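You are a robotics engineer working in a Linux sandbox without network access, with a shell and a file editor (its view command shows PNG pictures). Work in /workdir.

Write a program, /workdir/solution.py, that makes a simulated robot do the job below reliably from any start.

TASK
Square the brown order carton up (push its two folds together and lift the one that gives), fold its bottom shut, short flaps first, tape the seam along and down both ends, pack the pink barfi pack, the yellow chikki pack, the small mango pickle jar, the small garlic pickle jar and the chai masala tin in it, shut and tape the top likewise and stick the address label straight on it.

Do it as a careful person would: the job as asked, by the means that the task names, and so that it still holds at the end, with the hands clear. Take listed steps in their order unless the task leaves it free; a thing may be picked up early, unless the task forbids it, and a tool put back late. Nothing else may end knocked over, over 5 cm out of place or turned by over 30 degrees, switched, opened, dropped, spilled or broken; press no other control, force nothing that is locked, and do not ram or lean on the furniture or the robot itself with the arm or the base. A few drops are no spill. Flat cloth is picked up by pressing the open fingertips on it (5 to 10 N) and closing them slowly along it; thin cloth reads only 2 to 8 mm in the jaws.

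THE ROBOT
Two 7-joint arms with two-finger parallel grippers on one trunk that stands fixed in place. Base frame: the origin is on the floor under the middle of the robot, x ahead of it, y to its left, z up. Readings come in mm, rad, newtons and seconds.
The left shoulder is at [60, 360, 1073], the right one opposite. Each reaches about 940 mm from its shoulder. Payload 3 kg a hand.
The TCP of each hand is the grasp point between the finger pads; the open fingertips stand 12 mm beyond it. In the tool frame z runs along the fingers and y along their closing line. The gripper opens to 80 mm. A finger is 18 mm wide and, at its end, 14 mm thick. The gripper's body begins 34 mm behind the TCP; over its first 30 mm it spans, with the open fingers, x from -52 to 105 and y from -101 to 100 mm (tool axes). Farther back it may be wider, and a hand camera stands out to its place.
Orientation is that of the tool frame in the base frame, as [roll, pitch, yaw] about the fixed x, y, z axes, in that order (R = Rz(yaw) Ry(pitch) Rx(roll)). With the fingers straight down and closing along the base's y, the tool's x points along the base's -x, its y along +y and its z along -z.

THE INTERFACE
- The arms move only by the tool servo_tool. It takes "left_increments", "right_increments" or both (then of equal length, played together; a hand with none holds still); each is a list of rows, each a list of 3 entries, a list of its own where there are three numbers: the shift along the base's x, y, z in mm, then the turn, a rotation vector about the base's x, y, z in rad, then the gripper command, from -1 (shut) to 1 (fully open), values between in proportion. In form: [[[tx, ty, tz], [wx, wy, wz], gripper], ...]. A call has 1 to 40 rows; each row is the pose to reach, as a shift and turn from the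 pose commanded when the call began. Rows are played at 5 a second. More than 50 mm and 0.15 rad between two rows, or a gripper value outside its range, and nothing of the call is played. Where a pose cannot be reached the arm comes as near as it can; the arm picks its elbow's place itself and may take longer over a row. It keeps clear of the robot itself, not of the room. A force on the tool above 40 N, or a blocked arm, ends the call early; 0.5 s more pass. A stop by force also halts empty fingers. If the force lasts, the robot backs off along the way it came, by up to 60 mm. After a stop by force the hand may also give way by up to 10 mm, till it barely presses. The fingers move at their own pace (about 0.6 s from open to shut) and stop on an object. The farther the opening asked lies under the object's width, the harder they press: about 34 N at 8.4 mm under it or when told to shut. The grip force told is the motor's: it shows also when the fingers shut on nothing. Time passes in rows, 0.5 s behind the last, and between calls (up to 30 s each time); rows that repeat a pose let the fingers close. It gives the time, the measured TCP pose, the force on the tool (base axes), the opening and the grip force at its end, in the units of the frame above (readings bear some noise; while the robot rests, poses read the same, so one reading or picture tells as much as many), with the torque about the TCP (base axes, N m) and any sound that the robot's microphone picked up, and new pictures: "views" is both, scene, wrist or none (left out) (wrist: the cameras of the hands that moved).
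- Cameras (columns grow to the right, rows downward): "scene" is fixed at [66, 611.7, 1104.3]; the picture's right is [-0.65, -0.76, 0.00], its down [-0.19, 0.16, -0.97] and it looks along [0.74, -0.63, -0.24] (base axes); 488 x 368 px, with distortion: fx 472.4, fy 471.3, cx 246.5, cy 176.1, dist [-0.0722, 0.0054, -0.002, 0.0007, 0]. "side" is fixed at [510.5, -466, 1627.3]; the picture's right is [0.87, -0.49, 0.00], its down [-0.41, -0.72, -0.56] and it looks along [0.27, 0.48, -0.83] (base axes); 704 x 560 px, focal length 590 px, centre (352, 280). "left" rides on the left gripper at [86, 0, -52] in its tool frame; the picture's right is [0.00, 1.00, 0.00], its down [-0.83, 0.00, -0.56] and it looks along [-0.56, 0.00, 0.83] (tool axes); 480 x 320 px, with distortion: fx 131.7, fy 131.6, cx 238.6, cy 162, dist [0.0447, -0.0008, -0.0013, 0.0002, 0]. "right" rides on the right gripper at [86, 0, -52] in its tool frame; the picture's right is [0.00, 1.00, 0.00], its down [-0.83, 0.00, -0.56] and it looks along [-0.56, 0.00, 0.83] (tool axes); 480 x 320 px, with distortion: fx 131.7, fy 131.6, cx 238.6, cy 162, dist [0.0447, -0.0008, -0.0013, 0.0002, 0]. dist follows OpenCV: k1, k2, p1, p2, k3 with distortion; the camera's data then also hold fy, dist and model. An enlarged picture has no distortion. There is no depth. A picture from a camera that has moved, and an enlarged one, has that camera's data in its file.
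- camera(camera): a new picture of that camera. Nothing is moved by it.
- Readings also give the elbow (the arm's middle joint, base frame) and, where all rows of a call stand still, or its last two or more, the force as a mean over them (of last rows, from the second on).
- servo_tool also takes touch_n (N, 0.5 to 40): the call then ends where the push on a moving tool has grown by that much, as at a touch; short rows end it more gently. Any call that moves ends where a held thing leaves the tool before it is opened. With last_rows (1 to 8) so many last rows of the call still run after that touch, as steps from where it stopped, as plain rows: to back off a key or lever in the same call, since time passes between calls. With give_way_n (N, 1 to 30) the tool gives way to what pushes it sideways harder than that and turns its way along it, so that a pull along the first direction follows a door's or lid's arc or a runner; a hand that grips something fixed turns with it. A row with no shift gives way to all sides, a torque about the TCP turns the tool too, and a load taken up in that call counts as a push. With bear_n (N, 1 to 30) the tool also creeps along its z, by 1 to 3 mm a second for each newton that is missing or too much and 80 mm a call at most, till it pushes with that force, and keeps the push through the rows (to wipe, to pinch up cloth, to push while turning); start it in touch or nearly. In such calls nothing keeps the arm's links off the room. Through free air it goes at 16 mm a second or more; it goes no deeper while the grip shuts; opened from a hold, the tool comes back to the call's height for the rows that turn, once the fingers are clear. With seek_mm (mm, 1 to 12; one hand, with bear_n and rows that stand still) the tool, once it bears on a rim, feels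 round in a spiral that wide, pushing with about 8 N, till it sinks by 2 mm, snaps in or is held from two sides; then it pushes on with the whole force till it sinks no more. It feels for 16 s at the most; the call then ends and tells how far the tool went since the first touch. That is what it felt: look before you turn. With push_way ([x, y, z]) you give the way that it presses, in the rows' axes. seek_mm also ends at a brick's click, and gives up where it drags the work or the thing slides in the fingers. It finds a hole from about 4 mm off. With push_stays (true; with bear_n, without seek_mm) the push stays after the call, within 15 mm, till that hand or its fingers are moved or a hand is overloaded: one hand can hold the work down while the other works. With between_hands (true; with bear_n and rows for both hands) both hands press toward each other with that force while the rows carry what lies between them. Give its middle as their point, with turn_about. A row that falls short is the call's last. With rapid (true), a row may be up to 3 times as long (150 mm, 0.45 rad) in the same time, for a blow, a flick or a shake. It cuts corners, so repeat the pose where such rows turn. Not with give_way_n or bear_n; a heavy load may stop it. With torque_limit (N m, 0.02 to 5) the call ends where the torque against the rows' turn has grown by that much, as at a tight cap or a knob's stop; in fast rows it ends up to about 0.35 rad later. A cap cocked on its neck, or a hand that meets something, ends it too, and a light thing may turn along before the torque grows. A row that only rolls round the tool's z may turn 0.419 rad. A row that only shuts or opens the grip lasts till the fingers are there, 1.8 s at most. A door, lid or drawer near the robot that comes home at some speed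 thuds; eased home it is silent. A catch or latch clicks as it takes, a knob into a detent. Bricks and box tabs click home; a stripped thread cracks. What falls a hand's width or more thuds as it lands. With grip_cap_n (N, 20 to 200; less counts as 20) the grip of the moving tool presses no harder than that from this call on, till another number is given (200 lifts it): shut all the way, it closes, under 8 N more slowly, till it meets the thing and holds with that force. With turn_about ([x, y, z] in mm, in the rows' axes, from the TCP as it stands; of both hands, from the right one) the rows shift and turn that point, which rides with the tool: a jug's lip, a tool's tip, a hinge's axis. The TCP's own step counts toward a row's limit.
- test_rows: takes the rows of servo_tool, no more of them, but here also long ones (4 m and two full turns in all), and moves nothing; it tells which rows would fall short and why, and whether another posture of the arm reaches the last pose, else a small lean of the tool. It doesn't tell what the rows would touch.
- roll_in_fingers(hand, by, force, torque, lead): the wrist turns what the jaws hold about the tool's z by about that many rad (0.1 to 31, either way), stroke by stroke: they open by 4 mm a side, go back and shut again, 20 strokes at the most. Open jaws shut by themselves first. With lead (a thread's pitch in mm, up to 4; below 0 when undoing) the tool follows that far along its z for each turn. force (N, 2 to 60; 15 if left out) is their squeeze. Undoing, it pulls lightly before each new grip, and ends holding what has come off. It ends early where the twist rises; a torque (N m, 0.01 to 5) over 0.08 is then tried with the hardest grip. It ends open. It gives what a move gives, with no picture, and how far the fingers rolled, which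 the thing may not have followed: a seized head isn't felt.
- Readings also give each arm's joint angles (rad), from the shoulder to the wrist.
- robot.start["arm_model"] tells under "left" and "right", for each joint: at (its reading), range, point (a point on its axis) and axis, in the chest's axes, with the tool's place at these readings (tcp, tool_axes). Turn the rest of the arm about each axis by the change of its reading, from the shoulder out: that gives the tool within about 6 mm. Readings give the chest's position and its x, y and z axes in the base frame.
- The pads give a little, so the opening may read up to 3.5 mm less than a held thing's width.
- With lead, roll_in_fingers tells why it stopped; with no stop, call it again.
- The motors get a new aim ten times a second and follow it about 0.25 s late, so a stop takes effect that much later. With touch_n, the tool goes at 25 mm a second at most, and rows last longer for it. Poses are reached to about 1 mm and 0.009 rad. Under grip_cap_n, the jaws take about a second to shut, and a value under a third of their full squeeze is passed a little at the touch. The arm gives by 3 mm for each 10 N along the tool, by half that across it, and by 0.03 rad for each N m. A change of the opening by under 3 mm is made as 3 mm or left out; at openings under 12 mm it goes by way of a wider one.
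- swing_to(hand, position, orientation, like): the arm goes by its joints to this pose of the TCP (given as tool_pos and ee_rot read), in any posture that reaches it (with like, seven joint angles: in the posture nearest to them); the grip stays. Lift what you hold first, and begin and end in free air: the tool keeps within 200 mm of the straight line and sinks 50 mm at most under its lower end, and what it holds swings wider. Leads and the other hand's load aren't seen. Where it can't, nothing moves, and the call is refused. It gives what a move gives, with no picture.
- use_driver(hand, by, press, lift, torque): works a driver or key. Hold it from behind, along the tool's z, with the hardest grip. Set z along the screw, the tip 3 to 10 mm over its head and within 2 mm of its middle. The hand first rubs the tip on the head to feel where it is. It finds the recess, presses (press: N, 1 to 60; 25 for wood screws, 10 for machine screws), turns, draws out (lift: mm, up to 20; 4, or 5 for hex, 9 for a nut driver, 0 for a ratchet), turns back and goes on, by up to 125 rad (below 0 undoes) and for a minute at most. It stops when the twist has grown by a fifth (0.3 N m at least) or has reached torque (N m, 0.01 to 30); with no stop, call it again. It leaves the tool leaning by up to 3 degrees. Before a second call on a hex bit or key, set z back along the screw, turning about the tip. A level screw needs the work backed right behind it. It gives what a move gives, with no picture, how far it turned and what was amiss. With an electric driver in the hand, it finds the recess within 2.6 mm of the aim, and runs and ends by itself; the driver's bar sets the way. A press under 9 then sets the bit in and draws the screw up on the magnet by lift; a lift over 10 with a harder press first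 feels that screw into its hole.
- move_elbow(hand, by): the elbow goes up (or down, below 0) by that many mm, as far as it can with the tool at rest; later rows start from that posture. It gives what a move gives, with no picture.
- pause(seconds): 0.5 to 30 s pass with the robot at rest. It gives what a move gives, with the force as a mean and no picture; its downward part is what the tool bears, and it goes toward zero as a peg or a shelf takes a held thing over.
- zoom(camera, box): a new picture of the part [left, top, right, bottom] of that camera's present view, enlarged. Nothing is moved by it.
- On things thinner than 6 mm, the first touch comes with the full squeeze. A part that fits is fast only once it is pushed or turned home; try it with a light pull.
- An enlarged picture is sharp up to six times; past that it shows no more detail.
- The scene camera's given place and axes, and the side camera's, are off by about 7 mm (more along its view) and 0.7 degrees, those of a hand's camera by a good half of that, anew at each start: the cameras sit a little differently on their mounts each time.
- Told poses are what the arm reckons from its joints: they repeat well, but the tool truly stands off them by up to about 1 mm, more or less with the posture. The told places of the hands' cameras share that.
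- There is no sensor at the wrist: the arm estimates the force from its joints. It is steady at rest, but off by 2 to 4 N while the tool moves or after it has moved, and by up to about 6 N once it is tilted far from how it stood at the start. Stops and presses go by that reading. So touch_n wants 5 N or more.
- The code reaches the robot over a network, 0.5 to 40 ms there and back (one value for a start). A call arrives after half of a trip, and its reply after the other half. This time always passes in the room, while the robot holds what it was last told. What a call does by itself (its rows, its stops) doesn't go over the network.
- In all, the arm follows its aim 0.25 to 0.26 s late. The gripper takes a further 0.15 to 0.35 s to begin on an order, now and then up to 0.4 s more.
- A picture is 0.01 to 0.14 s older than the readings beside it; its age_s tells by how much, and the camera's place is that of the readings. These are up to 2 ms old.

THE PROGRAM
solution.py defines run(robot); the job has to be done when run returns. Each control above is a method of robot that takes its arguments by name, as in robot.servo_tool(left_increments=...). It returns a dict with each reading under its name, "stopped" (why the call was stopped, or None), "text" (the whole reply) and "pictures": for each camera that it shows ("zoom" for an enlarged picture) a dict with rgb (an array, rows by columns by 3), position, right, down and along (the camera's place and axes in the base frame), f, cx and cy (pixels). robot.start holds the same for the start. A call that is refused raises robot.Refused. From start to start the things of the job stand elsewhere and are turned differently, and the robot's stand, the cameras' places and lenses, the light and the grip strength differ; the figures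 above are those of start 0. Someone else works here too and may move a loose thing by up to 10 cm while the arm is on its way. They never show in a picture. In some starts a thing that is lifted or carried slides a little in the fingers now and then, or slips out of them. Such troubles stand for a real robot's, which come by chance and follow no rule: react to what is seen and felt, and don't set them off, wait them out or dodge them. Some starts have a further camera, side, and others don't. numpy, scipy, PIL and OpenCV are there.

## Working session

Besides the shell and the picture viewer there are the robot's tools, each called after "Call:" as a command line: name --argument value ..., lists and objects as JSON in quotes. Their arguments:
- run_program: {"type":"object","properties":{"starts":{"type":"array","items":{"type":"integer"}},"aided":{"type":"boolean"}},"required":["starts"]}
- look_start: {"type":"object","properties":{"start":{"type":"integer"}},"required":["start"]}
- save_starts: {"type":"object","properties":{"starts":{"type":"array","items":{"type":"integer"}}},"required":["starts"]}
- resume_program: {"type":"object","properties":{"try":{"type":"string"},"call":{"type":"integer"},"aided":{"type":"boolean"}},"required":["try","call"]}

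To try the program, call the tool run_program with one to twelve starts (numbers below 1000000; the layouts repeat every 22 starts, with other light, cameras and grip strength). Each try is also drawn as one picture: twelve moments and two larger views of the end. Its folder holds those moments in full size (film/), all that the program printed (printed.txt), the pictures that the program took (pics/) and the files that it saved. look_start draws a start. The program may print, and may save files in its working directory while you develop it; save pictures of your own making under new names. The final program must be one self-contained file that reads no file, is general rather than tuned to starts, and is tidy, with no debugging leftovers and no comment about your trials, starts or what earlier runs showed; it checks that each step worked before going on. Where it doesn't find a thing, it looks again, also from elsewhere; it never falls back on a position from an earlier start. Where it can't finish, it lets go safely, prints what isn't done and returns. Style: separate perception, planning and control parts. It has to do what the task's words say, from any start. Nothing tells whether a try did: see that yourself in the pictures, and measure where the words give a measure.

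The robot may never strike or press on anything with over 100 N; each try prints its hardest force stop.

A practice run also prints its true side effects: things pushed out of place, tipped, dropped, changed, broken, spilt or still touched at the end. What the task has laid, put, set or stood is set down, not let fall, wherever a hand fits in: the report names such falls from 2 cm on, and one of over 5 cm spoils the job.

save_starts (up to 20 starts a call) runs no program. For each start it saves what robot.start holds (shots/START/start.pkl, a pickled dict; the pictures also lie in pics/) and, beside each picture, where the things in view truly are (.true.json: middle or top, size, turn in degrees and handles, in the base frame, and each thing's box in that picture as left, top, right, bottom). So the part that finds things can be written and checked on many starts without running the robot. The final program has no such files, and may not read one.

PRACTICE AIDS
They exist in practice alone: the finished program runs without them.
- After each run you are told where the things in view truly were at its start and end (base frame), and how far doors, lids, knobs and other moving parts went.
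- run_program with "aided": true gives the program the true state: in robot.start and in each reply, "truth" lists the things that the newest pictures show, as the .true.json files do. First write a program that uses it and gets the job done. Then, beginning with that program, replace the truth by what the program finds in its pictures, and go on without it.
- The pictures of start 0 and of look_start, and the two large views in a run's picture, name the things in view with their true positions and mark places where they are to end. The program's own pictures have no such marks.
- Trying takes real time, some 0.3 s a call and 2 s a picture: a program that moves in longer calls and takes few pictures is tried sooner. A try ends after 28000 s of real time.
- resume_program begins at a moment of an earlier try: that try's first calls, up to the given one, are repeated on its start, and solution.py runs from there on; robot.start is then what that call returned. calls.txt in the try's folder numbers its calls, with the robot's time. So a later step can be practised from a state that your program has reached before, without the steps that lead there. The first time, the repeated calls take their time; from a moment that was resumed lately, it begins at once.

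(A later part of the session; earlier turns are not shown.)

```bash
cd /workdir; grep -n "^def \|^class \|    def " src/*.py | cut -c1-170
```

```text
src/a_head.py:30:class Trouble(Exception):
src/a_head.py:34:def vec(*values):
src/a_head.py:38:def unit(v):
src/a_head.py:42:def sind(angle):
src/a_head.py:46:def cosd(angle):
src/a_head.py:50:def rot(axis, angle):
src/a_head.py:54:def turn_between(a, b):
src/a_head.py:59:def wrap(angle, period=360.0):
src/a_head.py:63:def frame(z, x):
src/a_head.py:70:def block(xs, ys, zs):
src/a_head.py:74:def drum(x, y, radius, zs, sides=24):
src/a_head.py:80:class Pose:
src/a_head.py:86:    def shifted(self, shift):
src/a_head.py:89:    def raised(self, height):
src/a_head.py:92:    def opened(self, width):
src/a_head.py:97:class Place:
src/a_head.py:104:    def xy(self):
src/a_head.py:108:    def axes(self):
src/a_head.py:111:    def world(self, points):
src/a_head.py:114:    def local(self, points):
src/a_head.py:117:    def pose(self, point, axes, width=None, about=(0, 0, 0)):
src/a_head.py:121:    def shifted(self, x=0.0, y=0.0, yaw=0.0):
src/a_head.py:124:    def toward(self, other, share):
src/a_head.py:127:    def off(self, other):
src/a_head.py:138:class Carton:
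src/a_head.py:146:    def panels(self):
src/a_head.py:164:    def with_flap(self, side, angle):
src/a_head.py:168:    def middle(self):
src/a_head.py:173:    def rim(self):
src/a_head.py:178:    def top(self):
src/a_head.py:182:    def parts(self):
src/a_head.py:188:class Thing:
src/a_head.py:196:    def size(self):
src/a_head.py:200:    def is_round(self):
src/a_head.py:204:    def is_tipped(self):
src/a_head.py:209:    def is_gun(self):
src/a_head.py:212:    def parts(self):
src/a_head.py:216:def cuboid(length, width, height):
src/a_head.py:220:def pack(name, colour, *size):
src/a_head.py:224:def jar(name, colour, height):
src/a_head.py:228:def job_things():
src/a_head.py:239:def lies(thing):
src/a_head.py:250:def overturned(gun):
src/a_head.py:255:def feeder_under(label):
src/b_perc.py:17:def ramp(value, low, high):
src/b_perc.py:21:class Camera:
src/b_perc.py:24:    def __init__(self):
src/b_perc.py:29:class View:
src/b_perc.py:32:    def __init__(self, picture, camera):
src/b_perc.py:51:    def position(self):
src/b_perc.py:55:    def axes(self):
src/b_perc.py:58:    def project(self, points):
src/b_perc.py:71:    def holds(self, pixels, margin=2):
src/b_perc.py:78:    def read(image, pixels):
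src/b_perc.py:86:    def shows(self, colour):
src/b_perc.py:92:    def _classify(self, colour):
src/b_perc.py:110:def outline(view, parts, spacing):
src/b_perc.py:148:def find_edges(view, pixels, normals, inside, outside, reach):
src/b_perc.py:169:def fit_outline(build, start, spread, views, inside, outside="table", spacing=9, reaches=(14, 7, 3, 2)):
src/b_perc.py:188:        def misfit(v):
src/c_find.py:3:def evidence(views, colour, points):
src/c_find.py:13:def search(views, marks, around, spans, step, turn):
src/c_find.py:27:def border(half_x, half_y, height, count=4):
src/c_find.py:33:def marks_of(thing):
src/c_find.py:51:def find_thing(views, thing, around, spans):
src/c_find.py:61:def fit_thing(views, thing, spread, reaches):
src/c_find.py:70:def find_gun_on_edge(views, around):
src/c_find.py:79:def find_fallen(views, thing, span):
src/c_find.py:91:def print_is_up(view, thing):
src/c_find.py:101:def find_packed(view, thing, carton):
src/c_find.py:119:def find_label(views, label, carton):
src/c_find.py:125:def carton_marks(carton):
src/c_find.py:133:def calibrate(views, cameras):
src/c_find.py:138:    def build(values):
src/c_find.py:149:def cover(views, carton):
src/c_find.py:162:def swing_flaps(views, carton):
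src/c_find.py:172:def find_carton(views, expected):
src/c_find.py:179:    def build(values):
src/c_find.py:182:    def refine(start, reaches):
src/c_find.py:193:def find_carton_among(views, guesses):
src/d_plan.py:27:def hand_points(pose):
src/d_plan.py:34:def footprint(carton, place):
src/d_plan.py:39:def as_thing(carton, place):
src/d_plan.py:46:def clearance(points, things):
src/d_plan.py:62:def reach_to_spare(hand, pose):
src/d_plan.py:69:def within_reach(hand, pose, spare=20):
src/d_plan.py:76:def over(hand, pose, height, share=1):
src/d_plan.py:82:def room(stations, things):
src/d_plan.py:89:def choose(options, room_of, enough=10):
src/d_plan.py:103:def places(xs, ys, yaws, near):
src/d_plan.py:108:def looking(target, heading, back, height):
src/d_plan.py:115:def survey_stations(higher):
src/d_plan.py:124:def carton_views(carton):
src/d_plan.py:133:def thing_views(hand, thing, others, missed=0, fallen=False):
src/d_plan.py:144:def folds_pushed(base, angle, gap=0):
src/d_plan.py:146:    def ease(angles, values):
src/d_plan.py:164:def wall_pushed(base, angle, below):
src/d_plan.py:171:def upper_wall_led(base, angle, gap=0):
src/d_plan.py:178:def base_of(carton):
src/d_plan.py:182:def clamp(carton, target, grip, share, gap=0, lift=0):
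src/d_plan.py:195:def turn_room(carton, target, grip, things):
src/d_plan.py:204:def plan_standing(carton, things):
src/d_plan.py:210:def drag_way(start, target):
src/d_plan.py:215:def plan_squaring(carton, things, may_drag):
src/d_plan.py:217:    def room_at(place):
src/d_plan.py:224:    def room_slid(place, slide):
src/d_plan.py:229:    def slides(place):
src/d_plan.py:232:    def room_in_all(place):
src/d_plan.py:243:def flap_edge(angle, half, slip):
src/d_plan.py:250:def on_short_flap(carton, side, angle):
src/d_plan.py:257:def on_long_flap(carton, side, angle):
src/d_plan.py:264:def pinching(carton, place):
src/d_plan.py:269:def taping(carton, x, z, angle):
src/d_plan.py:274:def tape_ends(carton):
src/d_plan.py:281:def plan_work_place(upright, things):
src/d_plan.py:283:    def room_at(place):
src/d_plan.py:298:def grip_height(thing):
src/d_plan.py:304:def grasping(thing, place, turn, pitch=0, offset=0):
src/d_plan.py:309:def plan_grasp(thing, others, pitches):
src/d_plan.py:319:    def room_for(option):
src/d_plan.py:326:def plan_stopover(thing, others, yaw, poses_at):
src/d_plan.py:328:    def room_at(place):
src/d_plan.py:336:def tumbling(thing, place):
src/d_plan.py:346:def plan_pull(thing, others):
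src/d_plan.py:348:    def way(heading):
src/d_plan.py:352:    def room_for(heading):
src/d_plan.py:361:class Slot:
src/d_plan.py:368:    def y(self):
src/d_plan.py:371:    def pose(self, carton, x, z, width=None, roll=0, inward=0):
src/d_plan.py:375:    def height(self, thing):
src/d_plan.py:379:    def takes(self, carton, thing):
src/d_plan.py:385:    def way_in(self, carton):
src/d_plan.py:391:def plan_packing(goods):
src/d_plan.py:399:def gun_grasp(place, along=SNUG, pitch=0, width=52):
src/d_plan.py:404:def plan_gun_rest(gun, near, others):
src/d_plan.py:406:    def room_at(place):
src/d_plan.py:413:def plan_gun_shift(gun, target, others):
src/d_plan.py:423:def somersault(place):
src/d_plan.py:428:    def at(angle, pitch):
src/d_plan.py:436:def label_held(place, point, pitch, width=None):
src/d_plan.py:441:def label_grasp(label, bend=PEEL, width=0, depth=13):
src/d_plan.py:447:def plan_labelling(carton, label, things):
src/d_plan.py:451:    def room_at(place):
src/e_ctrl.py:8:def lean_and_yaw(hand, axes):
src/e_ctrl.py:17:def turning(hand, start, end):
src/e_ctrl.py:22:    def at(share):
src/e_ctrl.py:31:class Arms:
src/e_ctrl.py:34:    def __init__(self, robot):
src/e_ctrl.py:41:    def pose(self, hand):
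src/e_ctrl.py:45:    def width(self, hand):
src/e_ctrl.py:48:    def force(self, hand):
src/e_ctrl.py:51:    def torque(self, hand):
src/e_ctrl.py:54:    def view(self, hand):
src/e_ctrl.py:57:    def wait(self, seconds):
src/e_ctrl.py:60:    def rows(self, stations, step, turn):
src/e_ctrl.py:73:    def play(self, stations, step=40, turn=8, hold=0, **options):
src/e_ctrl.py:97:    def take_as_aim(self, hands):
src/e_ctrl.py:101:    def go(self, hand, *poses, **options):
src/e_ctrl.py:104:    def grip(self, hand, width, **options):
src/e_ctrl.py:108:    def lift(self, hands, height, step=40):
src/e_ctrl.py:117:    def travel(self, station, height=CLEAR, **options):
src/e_ctrl.py:123:    def rest(self, *hands):
src/e_ctrl.py:130:    def unwind(self, hand):
src/e_ctrl.py:136:    def bear(self, hand, force, *poses, **options):
src/e_ctrl.py:144:    def push_at(self, hand, point, normal):
src/f_job.py:9:class Job:
src/f_job.py:12:    def __init__(self, robot):
src/f_job.py:23:    def steps(self):
src/f_job.py:35:    def attempt(self, name, step):
src/f_job.py:49:    def let_go(self):
src/f_job.py:79:    def put_back(self, hand):
src/f_job.py:85:    def set_down(self, hand, pose, height):
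src/f_job.py:93:    def release(self, hand, pose):
src/f_job.py:99:    def things(self, but=None):
src/f_job.py:104:    def obstacles(self, but=None):
src/f_job.py:107:    def survey(self):
src/f_job.py:124:    def look(self, hands=HANDS, **expected):
src/f_job.py:136:    def look_afresh(self, before):
src/f_job.py:149:    def views_of(self, thing, hand, missed, fallen=False):
src/f_job.py:156:    def locate(self, thing, hand):
src/f_job.py:169:    def approach(self, thing, hand, pose, height):
src/f_job.py:180:    def approach_carton(self, station):
src/f_job.py:190:    def descend(self, hand, pose):
src/f_job.py:194:    def seize(self, thing, hand, pose):
src/f_job.py:201:    def drag(self, target, height):
src/f_job.py:211:    def square_up(self):
src/f_job.py:249:    def quarter_turn(self, target, grip, **turned):
src/f_job.py:253:        def station(*args):
src/f_job.py:256:        def squeeze():
src/f_job.py:271:    def stand_up(self):
src/f_job.py:277:    def tip_on_end(self):
src/f_job.py:282:    def tip_upright(self):
src/f_job.py:287:    def lead_flap(self, hand, pose_at, side, end):
src/f_job.py:294:    def fold_short_flaps(self):
src/f_job.py:306:    def swing_round(self):
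src/f_job.py:322:    def fold_long_flaps(self):
src/f_job.py:340:    def finish_long_flap(self, hand, side):
src/f_job.py:347:    def hold_down(self, pose):
src/f_job.py:352:    def tape(self):
src/f_job.py:374:    def locate_gun(self):
src/f_job.py:382:    def turn_over(self, gun):
src/f_job.py:396:    def shift_gun(self, target):
src/f_job.py:409:    def return_gun(self):
src/f_job.py:417:    def take_gun(self):
src/f_job.py:432:    def roll(self, *spots, step=5):
src/f_job.py:436:    def lay(self, *spots, step=8):
src/f_job.py:442:    def feel(self, spots, normal, level):
src/f_job.py:455:    def tape_far_end(self):
src/f_job.py:472:    def tape_seam(self):
src/f_job.py:483:    def release_seam(self):
src/f_job.py:489:    def tape_near_end(self):
src/f_job.py:498:    def cut_tape(self, x, low):
src/f_job.py:507:    def pack_next(self):
src/f_job.py:521:    def is_inside(self, thing):
src/f_job.py:535:    def take(self, thing, lean):
src/f_job.py:548:    def move(self, thing, grasp, yaw, next_poses):
src/f_job.py:557:    def make_out(self, thing):
src/f_job.py:570:    def stand_right(self, thing):
src/f_job.py:588:    def pull_free(self, thing):
src/f_job.py:597:    def tumble(self, thing):
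src/f_job.py:606:    def pick(self, thing, pose):
src/f_job.py:612:    def take_again(self, thing, slot):
src/f_job.py:625:    def set_in(self, thing, slot):
src/f_job.py:633:    def lower_in(self, thing, slot):
src/f_job.py:642:    def push_to_end(self, thing, slot, z):
src/f_job.py:655:    def stick_label(self):
src/f_job.py:667:    def take_label(self):
src/f_job.py:680:    def label_place(self):
src/f_job.py:686:    def lay_label(self):
src/f_job.py:688:        def at(x, z, pitch, width=None):
src/f_job.py:698:    def smooth_label(self):
src/f_job.py:713:def run(robot):
```

```bash
cd /workdir; cat src/f_job.py
```

```text
# ======================================================================= the job

LOW = TABLE + 250                   # goods are carried this high, just over the upright carton's flaps
ATTEMPTS = 7


class Job:
    """The steps of the job. Each ends with a check, and can be begun again after trouble."""

    def __init__(self, robot):
        self.arms = Arms(robot)
        self.goods, self.gun, self.label = job_things()
        self.carton = None
        self.packing = []           # the goods that are still to be packed, each with its slot
        self.held = {}              # by hand: the thing that it has taken, and the pose that puts it back
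        self.strays = set()         # things that may be in or on the carton already
        self.gun_home = None
        self.tape_laid = False      # on the seam in hand, and not yet checked
        self.surveys = 0

    def steps(self):
        return [("find the things", self.survey), ("square the carton up", self.square_up),
                ("stand it on its top", self.stand_up), ("fold the bottom's short flaps", self.fold_short_flaps),
                ("turn it to the work place", self.swing_round), ("fold the bottom's long flaps", self.fold_long_flaps),
                ("tape the bottom", self.tape), ("put the tape gun back", self.return_gun),
                ("tip it on its end", self.tip_on_end), ("stand it upright", self.tip_upright),
                *[("pack the goods", self.pack_next)] * len(self.goods),
                ("fold the top's short flaps", self.fold_short_flaps), ("fold the top's long flaps", self.fold_long_flaps),
                ("tape the top", self.tape), ("put the tape gun back", self.return_gun),
                ("stick the label on", self.stick_label), ("smooth the label", self.smooth_label),
                ("bring the hands clear", lambda: self.arms.rest(*HANDS))]

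    def attempt(self, name, step):
        """Does a step, and after trouble sorts things out and begins it again. Returns whether it was done."""
        before = self.carton
        for again in range(ATTEMPTS):
            try:
                if again:
                    self.let_go()
                    self.look_afresh(before)
                step()
                return True
            except (Trouble, self.arms.robot.Refused) as trouble:
                print(f"Trouble in trying to {name}: {trouble}")
        return False

    def let_go(self):
        """Puts back what the hands still hold, while the carton may yet be held down, and brings both clear."""
        arms = self.arms
        arms.wait(1)
        arms.take_as_aim(HANDS)
        arms.adrift.update(HANDS)
        for hand, (thing, _) in list(self.held.items()):
            if arms.width(hand) < 8:
                del self.held[hand]
                thing.place = Place(*arms.pose(hand).point[:2], thing.place.yaw)
                self.strays.add(thing)
            else:
                with contextlib.suppress(Trouble):
                    arms.lift([hand], CLEAR, step=15)
                self.put_back(hand)
        for hand in HANDS:
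            if arms.aim[hand].point[2] < CLEAR - 10:
                with contextlib.suppress(Trouble):
                    arms.grip(hand, min(80, arms.width(hand) + 10))
                    arms.go(hand, arms.aim[hand].shifted(-15 * arms.aim[hand].axes[:, 2]), step=8)
        for hand in HANDS:
            with contextlib.suppress(Trouble):
                arms.lift([hand], CLEAR, step=15)
            try:
                arms.rest(hand)
            except Trouble:
                if arms.aim[hand].point[2] < LOW:
                    raise
                arms.unwind(hand)

    def put_back(self, hand):
        thing, pose = self.held[hand]
        if thing is self.gun:
            self.arms.go(hand, Pose(vec(650, -400, 1100), pose.axes), step=30)
        self.set_down(hand, pose, 220)

    def set_down(self, hand, pose, height):
        """Brings what a hand holds from that height down to a pose, or till it stands, and lets go of it."""
        arms = self.arms
        way = [over(hand, pose, pose.point[2] + height, share) for share in (1, 0.5)] + [pose.raised(22)]
        arms.go(hand, *(point.opened(0) for point in way), step=25)
        self.release(hand, pose)
        arms.go(hand, arms.aim[hand].raised(70), step=20)

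    def release(self, hand, pose):
        """The last bit of the way down is felt, as the thing may have slid in the fingers."""
        self.arms.go(hand, pose.opened(0), step=4, hold=1, touch_n=10)
        self.arms.grip(hand, pose.width)
        del self.held[hand]

    def things(self, but=None):
        """What stands on the table besides the carton."""
        standing = [thing for thing, _ in self.packing] + [self.gun, self.label, feeder_under(self.label)]
        return [thing for thing in standing if thing is not but]

    def obstacles(self, but=None):
        return self.things(but) + [as_thing(self.carton, self.carton.place)]

    def survey(self):
        views = []
        self.surveys += 1
        for station in survey_stations(30 * (self.surveys - 1)):
            self.arms.play([station], hold=2)
            views += [self.arms.view(hand) for hand in HANDS]
        self.carton = calibrate(views, [self.arms.cameras[hand] for hand in HANDS])
        if self.carton is None:
            raise Trouble("the flat carton isn't to be seen")
        areas = [(thing, Place(760, 280, 0), (230, 190, 84)) for thing in self.goods]
        areas += [(self.gun, Place(780, -470, 0), (180, 180, 40)), (self.label, Place(850, -280, 0), (180, 180, 45))]
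        for thing, around, spans in areas:
            thing.place = find_thing(views, thing, around, spans)
            if thing.place is None:
                raise Trouble(f"the {thing.name} isn't to be seen")
        self.packing = plan_packing(self.goods)

    def look(self, hands=HANDS, **expected):
        """Measures the carton, which is expected to have changed as given, and returns the views."""
        self.carton, views = replace(self.carton, **expected), []
        for station in carton_views(self.carton):
            self.arms.travel({hand: station[hand] for hand in hands}, hold=2)
            views += [self.arms.view(hand) for hand in hands]
            found = find_carton(views, self.carton)
            if found:
                self.carton = found
                return views
        raise Trouble("the carton isn't as expected")

    def look_afresh(self, before):
        """Measures the carton after trouble, when it may be as it was before the step or as it was to become."""
        views = []
        for station in carton_views(self.carton) if self.carton else ():
            self.arms.travel(station, hold=2)
            views += [self.arms.view(hand) for hand in HANDS]
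            found = find_carton_among(views, [self.carton, before or self.carton])
            if found:
                self.carton = found
                return
        if views:
            raise Trouble("the carton isn't to be made out")

    def views_of(self, thing, hand, missed, fallen=False):
        views = []
        for pose in thing_views(hand, thing, self.obstacles(but=thing), missed, fallen):
            self.arms.travel({hand: pose}, LOW, hold=2)
            views.append(self.arms.view(hand))
        return views

    def locate(self, thing, hand):
        """Measures a thing from close by; follows it if it was moved, and looks from higher if it isn't there."""
        missed = 0
        for _ in range(5):
            views, span = self.views_of(thing, hand, missed), 120 + 50 * missed
            place = find_thing(views, thing, thing.place, (span, span, min(48 + 36 * missed, 180)))
            moved = place is None or place.off(thing.place) > 25
            thing.place = place or thing.place
            if not moved:
                return
            missed += place is None
        raise Trouble(f"the {thing.name} isn't to be seen")

    def approach(self, thing, hand, pose, height):
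        """Brings a hand to a pose close to a thing, and makes sure that the thing hasn't been moved meanwhile."""
        place = thing.place
        self.arms.travel({hand: pose}, height, hold=2)
        found = find_thing([self.arms.view(hand)], thing, place, (36, 36, 12))
        if found is None or found.off(place) > 8:
            self.locate(thing, hand)
            if thing.place.off(place) > 5:
                raise Trouble(f"the {thing.name} has been moved")
            self.arms.travel({hand: pose}, height)

    def approach_carton(self, station):
        place = self.carton.place
        self.arms.travel(station, hold=2)
        found = find_carton([self.arms.view(hand) for hand in HANDS], self.carton)
        if found is None or found.place.off(place) > 8:
            self.look()
            if self.carton.place.off(place) > 5:
                raise Trouble("the carton has been moved")
            self.arms.travel(station)

    def descend(self, hand, pose):
        if self.arms.go(hand, pose, step=5, hold=1, touch_n=14):
            raise Trouble("the fingers landed on something")

    def seize(self, thing, hand, pose):
        """Shuts the fingers on a thing, which the pose puts back."""
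        width = self.arms.grip(hand, 0)
        if abs(width - np.ptp(thing.shape[0][:, 1])) > 5:
            raise Trouble(f"the {thing.name} isn't in the hand")
        self.held[hand] = thing, pose

    def drag(self, target, height):
        """Slides the flat or the shut carton to a place, with the fingertips pressed on it."""
        arms, start = self.arms, self.carton.place
        axes = DOWN if self.carton.stance is LYING else CAMERA_RIGHT
        arms.rest("left")
        arms.travel({"right": start.pose((0, 0, height + 30), axes, 80, TIPS)})
        arms.go("right", start.pose((0, 0, height + 1), axes, about=TIPS), step=6)
        arms.bear("right", 20, *(place.pose((0, 0, height), axes, about=TIPS) for place in drag_way(start, target)))
        self.look(place=target)

    def square_up(self):
        arms = self.arms
        if abs(self.carton.skew - 90) <= 8:
            return
        place, slide = plan_squaring(self.carton, self.things(), may_drag=self.carton.skew < 10)
        if place is not self.carton.place:
            self.drag(place, 2 * BOARD)
            place, slide = plan_squaring(self.carton, self.things(), may_drag=False)
        base, start = base_of(self.carton), np.clip(self.carton.skew, 2, 75)
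        slid, left = base.shifted(0, -slide), base.axes[:, 1]
        self.approach_carton({hand: pose.raised(60) for hand, pose in folds_pushed(base, start, 24).items()})
        arms.play([{hand: pose.raised(8) for hand, pose in folds_pushed(base, start, 24).items()}], step=15, hold=1)
        arms.play([folds_pushed(base, start, 18)], step=2.5)
        arms.play([folds_pushed(base, start)], step=3, hold=2)
        middle = max(40, start)
        arms.play([folds_pushed(base, angle) for angle in np.linspace(start, middle, 9)], step=8, hold=2)
        arms.play([folds_pushed(slid, angle) for angle in np.linspace(middle, 78, 9)], step=8, hold=2)
        arms.play([{**folds_pushed(slid, angle), "right": wall_pushed(slid, angle, below)}
                   for angle, below in ((83, 12), (90, 14))], step=6)
        # The right hand holds the carton square while the left one goes to its upper wall.
        arms.go("right", wall_pushed(slid, 90, 45), step=6)
        arms.go("right", wall_pushed(slid, 90, 59), step=3)
        arms.bear("right", 15, push_stays=True)
        low = arms.aim["left"]
        arms.go("left", low.shifted(15 * left + 8 * Z), low.shifted(20 * left + 80 * Z),
                replace(low.shifted(20 * left + 200 * Z), axes=slid.axes @ CAMERA_LEFT),
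                upper_wall_led(slid, 90, 22), step=25)
        arms.go("left", upper_wall_led(slid, 90), step=4, hold=2)
        arms.go("right", *(arms.aim["right"].shifted(-out * left + up * Z) for out, up in ((10, 10), (100, 60))), step=20)
        # The folds spring back, so they are taken past square and kept there a while.
        arms.go("left", *(upper_wall_led(slid, angle) for angle in (95, 100, 110, 120, 126, 131)), step=10, hold=2)
        arms.wait(30)
        arms.go("left", *(upper_wall_led(slid, angle) for angle in (126, 120, 110, 100, 90)),
                upper_wall_led(slid, 90, 22), step=10)
        self.look(place=slid, skew=89)
        if abs(self.carton.skew - 90) > 8:
            raise Trouble("the carton doesn't stay square")

    def quarter_turn(self, target, grip, **turned):
        """Takes the carton between both hands and tips it a quarter turn, away from the robot."""
        arms, carton = self.arms, self.carton

        def station(*args):
            return clamp(carton, target, grip, *args)

        def squeeze():
            return (arms.force("left") - arms.force("right")) @ carton.place.axes[:, 1] / 2

        arms.travel(station(0, 24, 70))
        arms.play([station(0, 18, 10), station(0, 14, 0)], step=15, hold=2)
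        loose = squeeze()
        arms.play([station(0)], step=3, hold=2)
        if squeeze() - loose < 5:
            raise Trouble("the hands didn't get hold of the carton")
        self.carton = replace(carton, **turned)
        arms.play([station(share, 0, 12) for share in np.linspace(0, 1, 10)], step=12, turn=5, hold=1)
        arms.play([station(1)], step=3, hold=1)
        arms.play([station(1, 14, 0), station(1, 18, 10), station(1, 24, 70)], step=10)
        self.look()

    def stand_up(self):
        if self.carton.stance is LYING:
            self.square_up()
            target = plan_standing(self.carton, self.things())
            self.quarter_turn(target, STAND_GRIP, place=target.shifted(yaw=-90), stance=STANDING)

    def tip_on_end(self):
        if self.carton.stance is STANDING:
            target = self.carton.place.toward(plan_work_place(True, self.things()), 0.5)
            self.quarter_turn(target, FLIP_GRIPS[0], place=target, stance=ON_END)

    def tip_upright(self):
        if self.carton.stance is ON_END:
            target = plan_work_place(True, self.things())
            self.quarter_turn(target, FLIP_GRIPS[1], place=target, stance=STANDING, upper=np.zeros(4), lower=90)

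    def lead_flap(self, hand, pose_at, side, end):
        """Sets the fingertips on a flap's edge and leads it round to an angle."""
        start = self.carton.upper[side] if side in (FAR, NEAR) else min(self.carton.upper[side], 0) - 1
        self.arms.travel({hand: pose_at(self.carton, side, start).raised(25)})
        self.arms.go(hand, pose_at(self.carton, side, start), step=4, hold=2)
        self.arms.go(hand, *(pose_at(self.carton, side, angle) for angle in range(0, end + 1, 5) if angle > start), step=8)

    def fold_short_flaps(self):
        """They spring back, so each is pressed well into the carton for a while."""
        for side, hand, idle in ((FAR, "right", "left"), (NEAR, "left", "right")):
< truncated lines 297-433 >
... through spots: along the seam, over the top, and the gun's angle."""
        self.arms.go("right", *(taping(self.carton, *spot) for spot in spots), step=step, hold=1)

    def lay(self, *spots, step=8):
        """Rolls the tape on. Returns whether it was heard to run, and hasn't snapped since it was begun."""
        rips = self.arms.heard.count("rip")
        self.roll(*spots, step=step)
        return self.arms.heard.count("rip") > rips and "snap" not in self.arms.heard

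    def feel(self, spots, normal, level):
        """Steps the roller through spots till it is pushed back that hard along a normal, or the gun pries
        the fingers apart. Returns the last spot."""
        pushes, width = [], self.arms.width("right")
        for spot in spots:
            self.arms.go("right", taping(self.carton, *spot), step=4, hold=2)
            pushes.append(self.arms.push_at("right", ROLLER, self.carton.place.axes @ normal))
            if pushes[-1] - pushes[0] >= level or self.arms.width("right") > width + 0.5:
                return spot
        if pushes[-1] - pushes[0] < level / 2:
            raise Trouble("the tape gun met nothing")
        return spot

    def tape_far_end(self):
        arms, carton = self.arms, self.carton
        low = tape_ends(carton)[0]
        arms.go("right", taping(carton, 150, 60, 85).shifted(-150 * carton.place.axes[:, 1]), step=30)
        arms.go("right", taping(carton, 150, 40, 85), taping(carton, 146, low, 70), step=25)
        felt = self.feel([(x, low, 70) for x in (146, *range(141, 112, -3))], X, 5.8)[0]
        # The flatter the gun, the harder a weak grip can press its roller on, and the more the roller sags.
        for x, z, angle in ((felt - 2, low, 70), (felt - 3, low + 3, 66), (felt - 4, low + 6, 62)):
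            self.roll((x, z, angle))
            arms.heard = ""
            if self.lay((x, -10, angle), (x + 3, -4, angle), step=5):
                break
            self.roll((146, -4, 70), (146, low, 70), step=10)
        else:
            raise Trouble("the tape didn't take on the far end")
        self.roll((133, 4, 72), (131, 12, 75), (123, 15, 80), (116, 20, 85))

    def tape_seam(self):
        """The left hand makes way for the gun, and holds the carton again before the roller's push can tip it."""
        z = self.feel([(116, z, 85) for z in (17, *np.arange(12.5, -8, -1.5))], Z, 7.5)[1]
        laid = self.lay((35, z, 85))
        self.release_seam()
        laid &= self.lay((0, z - 1.5, 115), (-50, z - 2, 117))
        pressing = self.carton.place.pose((30, 60, self.carton.top + 4), rot(X, -25) @ CAMERA_LEFT, 80, TIPS)
        self.arms.go("left", pressing.shifted(self.carton.place.axes @ (0, 140, 85)), pressing.raised(35), step=25)
        self.hold_down(pressing)
        return self.lay((-115, z - 2.5, 120)) and laid

    def release_seam(self):
        """The left hand leaves the carton to the side."""
        held, left = self.arms.aim["left"], self.carton.place.axes[:, 1]
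        self.arms.go("left", held.raised(25), held.shifted(60 * left + 55 * Z), held.shifted(200 * left + 95 * Z), step=20)
        self.arms.lift(["left"], 0)

    def tape_near_end(self):
        self.roll((-122, 8, 130), (-131, 7, 140), (-137, 0, 155), (-141, -12, 168))
        x = self.feel([(x, -12, 168) for x in (-139, *np.arange(-135, -105, 1.5))], -X, 3.5)[0]
        _, low, cut = tape_ends(self.carton)
        laid = self.lay((x + 2, -12, 168), (x + 2, low, 168), step=5)
        self.cut_tape(x, cut)
        self.roll((-165, cut, 140), (-175, -35, 145), step=10)
        return laid

    def cut_tape(self, x, low):
        """With the roller pressed on the near end, the gun is tipped till its blade meets the tape."""
        self.roll((x + 2, low, 168), (x + 6, low, 150))
        for (depth, z, angle), short in itertools.product(((8, -54, 131), (11, -51, 129.5), (13, -45, 126.5)), (10, 4, 2, 0)):
            self.roll((x + depth, max(z, low), angle + short))
            if self.arms.heard.endswith("snap"):
                return
        raise Trouble("the tape wasn't cut")

    def pack_next(self):
        arms, (thing, slot) = self.arms, self.packing[0]
        arms.rest(*HANDS)
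        if thing not in self.strays or not self.is_inside(thing):
            self.take(thing, slot.lean)
            self.set_in(thing, slot)
        elif slot.takes(self.carton, thing):
            self.take_again(thing, slot)
        self.look()
        arms.rest("right")
        if not self.is_inside(thing):
            raise Trouble(f"the {thing.name} isn't in the carton")
        del self.packing[0]

    def is_inside(self, thing):
        """Looks into the carton for one of the goods, from up to three spots, and notes how it lies there."""
        middle = self.carton.place
        for x, back, height in ((0, 0, 370), (-60, 30, 350), (45, 30, 330)):
            pose = looking(middle.world(x * X), middle.yaw - 90, back, height)
            self.arms.travel({"left": within_reach("left", pose, -10)}, LOW, hold=2)
            view = self.arms.view("left")
            for lie in lies(thing):
                place = find_packed(view, lie, self.carton)
                if place:
                    thing.shape, thing.place = lie.shape, place
                    return True
        return False

    def take(self, thing, lean):
        """Picks one of the goods up, leaning as its slot asks; where it can't be taken so, it is first moved."""
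        others = self.obstacles(but=thing)
        if thing in self.strays:
            self.stand_right(thing)
        self.locate(thing, "left")
        grasp = plan_grasp(thing, others, (lean, *PITCHES))
        if grasp[2] != lean:
            self.move(thing, grasp, 0, lambda at: [grasping(thing, at, 0 if lean else -180, lean).raised(up) for up in (0, 60)])
            self.locate(thing, "left")
            grasp = plan_grasp(thing, others, (lean,))
        self.pick(thing, grasping(thing, *grasp))

    def move(self, thing, grasp, yaw, next_poses):
        """Sets one of the goods down, turned to a yaw, at a place where the hand has room for its next poses."""
        others = self.obstacles(but=thing)
        place = plan_stopover(thing, others, yaw, lambda at: [grasping(thing, at, *grasp[1:]), *next_poses(at)])
        if place is not thing.place:
            self.pick(thing, grasping(thing, *grasp))
            self.set_down("left", grasping(thing, place, *grasp[1:]), 60)
            thing.place = place

    def make_out(self, thing):
        """Finds one of the goods that has fallen, however it lies. Returns whether it is the right way up."""
        missed = 0
        for _ in range(5):
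            views = self.views_of(thing, "left", missed, fallen=True)
            found, before = find_fallen(views, thing, 180 + 60 * missed), thing.place
            missed += found is None
            if found:
                thing.shape, thing.place = found.shape, replace(found.place, yaw=wrap(found.place.yaw, 180))
                if np.linalg.norm(found.place.xy - before.xy) < 30:
                    return not thing.is_tipped and all(print_is_up(view, thing) for view in views[:2])
        raise Trouble(f"the {thing.name} isn't to be seen")

    def stand_right(self, thing):
        """Gets one of the goods that fell beside the carton free, and the right way up."""
        x, y, _ = self.carton.place.local(thing.place.world(0 * Z))
        thing.place = replace(self.carton.place.shifted(x, max(y, 135)), yaw=thing.place.yaw)
        for _ in range(7):
            upright, others = self.make_out(thing), self.obstacles(but=thing)
            try:
                grasp = plan_grasp(thing, others, PITCHES)
            except Trouble:
                self.pull_free(thing)
                continue
            if upright:
                self.strays.remove(thing)
                return
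            self.move(thing, grasp, 45, lambda place: tumbling(thing, place))
            self.tumble(thing)
        raise Trouble(f"the {thing.name} can't be stood up")

    def pull_free(self, thing):
        arms, (start, end) = self.arms, plan_pull(thing, self.obstacles(but=thing))
        arms.travel({"left": start.raised(30)}, LOW)
        arms.go("left", start.raised(-6), step=3, hold=1, touch_n=8)
        drawn = arms.aim["left"].shifted(end.point - start.point)
        arms.go("left", drawn, step=6, hold=1)
        arms.go("left", drawn.raised(40), step=15)
        thing.place = Place(*(thing.place.xy + (end.point - start.point)[:2]), thing.place.yaw)

    def tumble(self, thing):
        arms, (start, *way, end) = self.arms, tumbling(thing, thing.place)
        arms.travel({"left": start.raised(60)}, LOW)
        self.descend("left", start)
        self.seize(thing, "left", start)
        arms.go("left", *(pose.opened(0) for pose in way), step=15, turn=6)
        self.release("left", end)
        arms.go("left", arms.aim["left"].raised(60), step=15)

    def pick(self, thing, pose):
        self.approach(thing, "left", pose.raised(60), TABLE + 130)
        self.descend("left", pose)
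        self.seize(thing, "left", pose)
        self.arms.go("left", pose.raised(60).opened(0), step=20)

    def take_again(self, thing, slot):
        """One of the goods that fell into its slot is lifted and set down properly."""
        arms, carton = self.arms, self.carton
        x, z = np.clip(carton.place.local(thing.place.world(0 * Z))[0], -17, 17), slot.height(thing)
        way = slot.way_in(carton)
        arms.travel({"left": way[0].opened(80)}, LOW)
        arms.go("left", *way[1:], slot.pose(carton, x, z + 40), step=12)
        self.descend("left", slot.pose(carton, x, z + BOARD))
        free = plan_stopover(thing, self.obstacles(but=thing), 0, lambda at: [grasping(thing, at, -180)])
        self.seize(thing, "left", grasping(thing, free, -180))
        arms.go("left", slot.pose(carton, x, z + 22), way[-1], step=10)
        self.lower_in(thing, slot)

    def set_in(self, thing, slot):
        """It comes in over the middle of the left wall, where the hand can get at it again if it falls."""
        way = slot.way_in(self.carton)
        self.arms.travel({"left": way[0].shifted((150 - slot.y) * self.carton.place.axes[:, 1])}, LOW, step=30)
        self.arms.go("left", way[0], step=30)
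        self.arms.go("left", *way[1:], step=12)
        self.lower_in(thing, slot)

    def lower_in(self, thing, slot):
        arms, carton, z = self.arms, self.carton, slot.height(thing)
        arms.go("left", slot.pose(carton, slot.x, z + 20), step=12)
        self.strays.add(thing)
        self.release("left", slot.pose(carton, slot.x, z, thing.size[1] + 12))
        if slot.x:
            self.push_to_end(thing, slot, z)
        arms.go("left", slot.pose(carton, 0, 100), slot.way_in(carton)[0], step=20)

    def push_to_end(self, thing, slot, z):
        """The shut fingers get behind the thing and push it on; where the hand fills the carton, they open."""
        arms, carton, way = self.arms, self.carton, np.sign(slot.x)
        arms.go("left", slot.pose(carton, slot.x, z + 24), step=10)
        arms.grip("left", 0)
        slot = replace(slot, lean=6 * (slot.side < 0))      # keeps the forearm off the right flap
        arms.go("left", *(slot.pose(carton, -28 * way, z + up, roll=12 * way) for up in (24, 11)), step=8, hold=1)
        arms.go("left", slot.pose(carton, -17 * way, z + 8), slot.pose(carton, -10 * way, z), slot.pose(carton, slot.x, z),
                step=6, hold=1)
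        widest = 2 * (HALF_LONG - thing.size[1] - 2 - abs(slot.x) - 14)
        arms.go("left", *(slot.pose(carton, slot.x, z, width) for width in np.linspace(12, widest, 6)), hold=2)
        arms.go("left", slot.pose(carton, slot.x / 2, z + 5, 30), step=6)

    def stick_label(self):
        arms = self.arms
        if self.label in self.strays and find_label(self.look(), self.label, self.carton):
            return
        target = plan_labelling(self.carton, self.label, self.things(but=self.label))
        if target is not self.carton.place:
            self.drag(target, self.carton.top)
        arms.rest("left")
        self.take_label()
        self.lay_label()
        self.label_place()

    def take_label(self):
        """The lower finger bends the label's free end up till it lies along the fingers; then it is peeled off."""
        arms, label = self.arms, self.label
        self.locate(label, "right")
        self.approach(label, "right", label_grasp(label, -10, 28, -30), CLEAR)
        arms.go("right", label_grasp(label, -10, 28), step=6, hold=1)
        arms.go("right", *(label_grasp(label, *state) for state in ((0, 28), (10, 24), (20, 18), (29, 12))), step=3, hold=2)
        if arms.grip("right", 0) > 3:
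            raise Trouble("the label isn't flat between the fingers")
        self.strays.add(label)
        held, along = arms.aim["right"], label.place.axes[:, 0]
        arms.go("right", held.shifted(10 * Z - 10 * along), held.shifted(65 * Z - 20 * along), step=5)

    def label_place(self):
        place = find_label(self.look(), self.label, self.carton)
        if place is None:
            raise Trouble("the label isn't on the carton")
        return place

    def lay_label(self):
        """The label's free end comes down first, and the rest is laid after it."""
        def at(x, z, pitch, width=None):
            return label_held(self.carton.place, (x, LABEL_ASIDE, self.carton.top + z), pitch, width)

        self.arms.travel({"right": at(0, 130, 45)}, TABLE + 260, step=20, turn=5)
        self.arms.go("right", at(2, 86, 45), at(0, 75, 45), at(-15, 55, 47), at(-30, 30, 50), at(-34, 20, 60),
                     at(-37, 16, 62), step=5, turn=4, hold=2)
        self.arms.grip("right", 12)
        self.arms.go("right", at(-52, 16, 62), at(-77, 16, 62), step=4)
        self.arms.go("right", at(-87, 100, 62), step=15)

    def smooth_label(self):
        """The fingertips press it on all over, from its middle outward."""
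        arms, place = self.arms, self.label_place()
        spots = [place.pose((0, y, self.carton.top), CAMERA_RIGHT, width, TIPS)
                 for width in (0, 26, 52, 80) for y in (9, -9, -27, 27)]
        arms.rest("left")
        arms.travel({"right": spots[0].raised(15)}, TABLE + 200)
        for spot in spots:
            arms.go("right", spot.raised(10), step=7, hold=2)
            arms.go("right", spot.raised(-4), step=4, hold=2, touch_n=25)
            arms.go("right", spot.raised(10), step=7)
        if abs(self.label_place().yaw - self.carton.place.yaw) > 5:
            raise Trouble("the label isn't straight")


def run(robot):
    job = Job(robot)
    steps = job.steps()
    for index, (name, step) in enumerate(steps):
        if not job.attempt(name, step):
            print("Not done: " + "; ".join(dict.fromkeys(name for name, _ in steps[index:])))
            with contextlib.suppress(Trouble, robot.Refused):
                job.let_go()
            return
```

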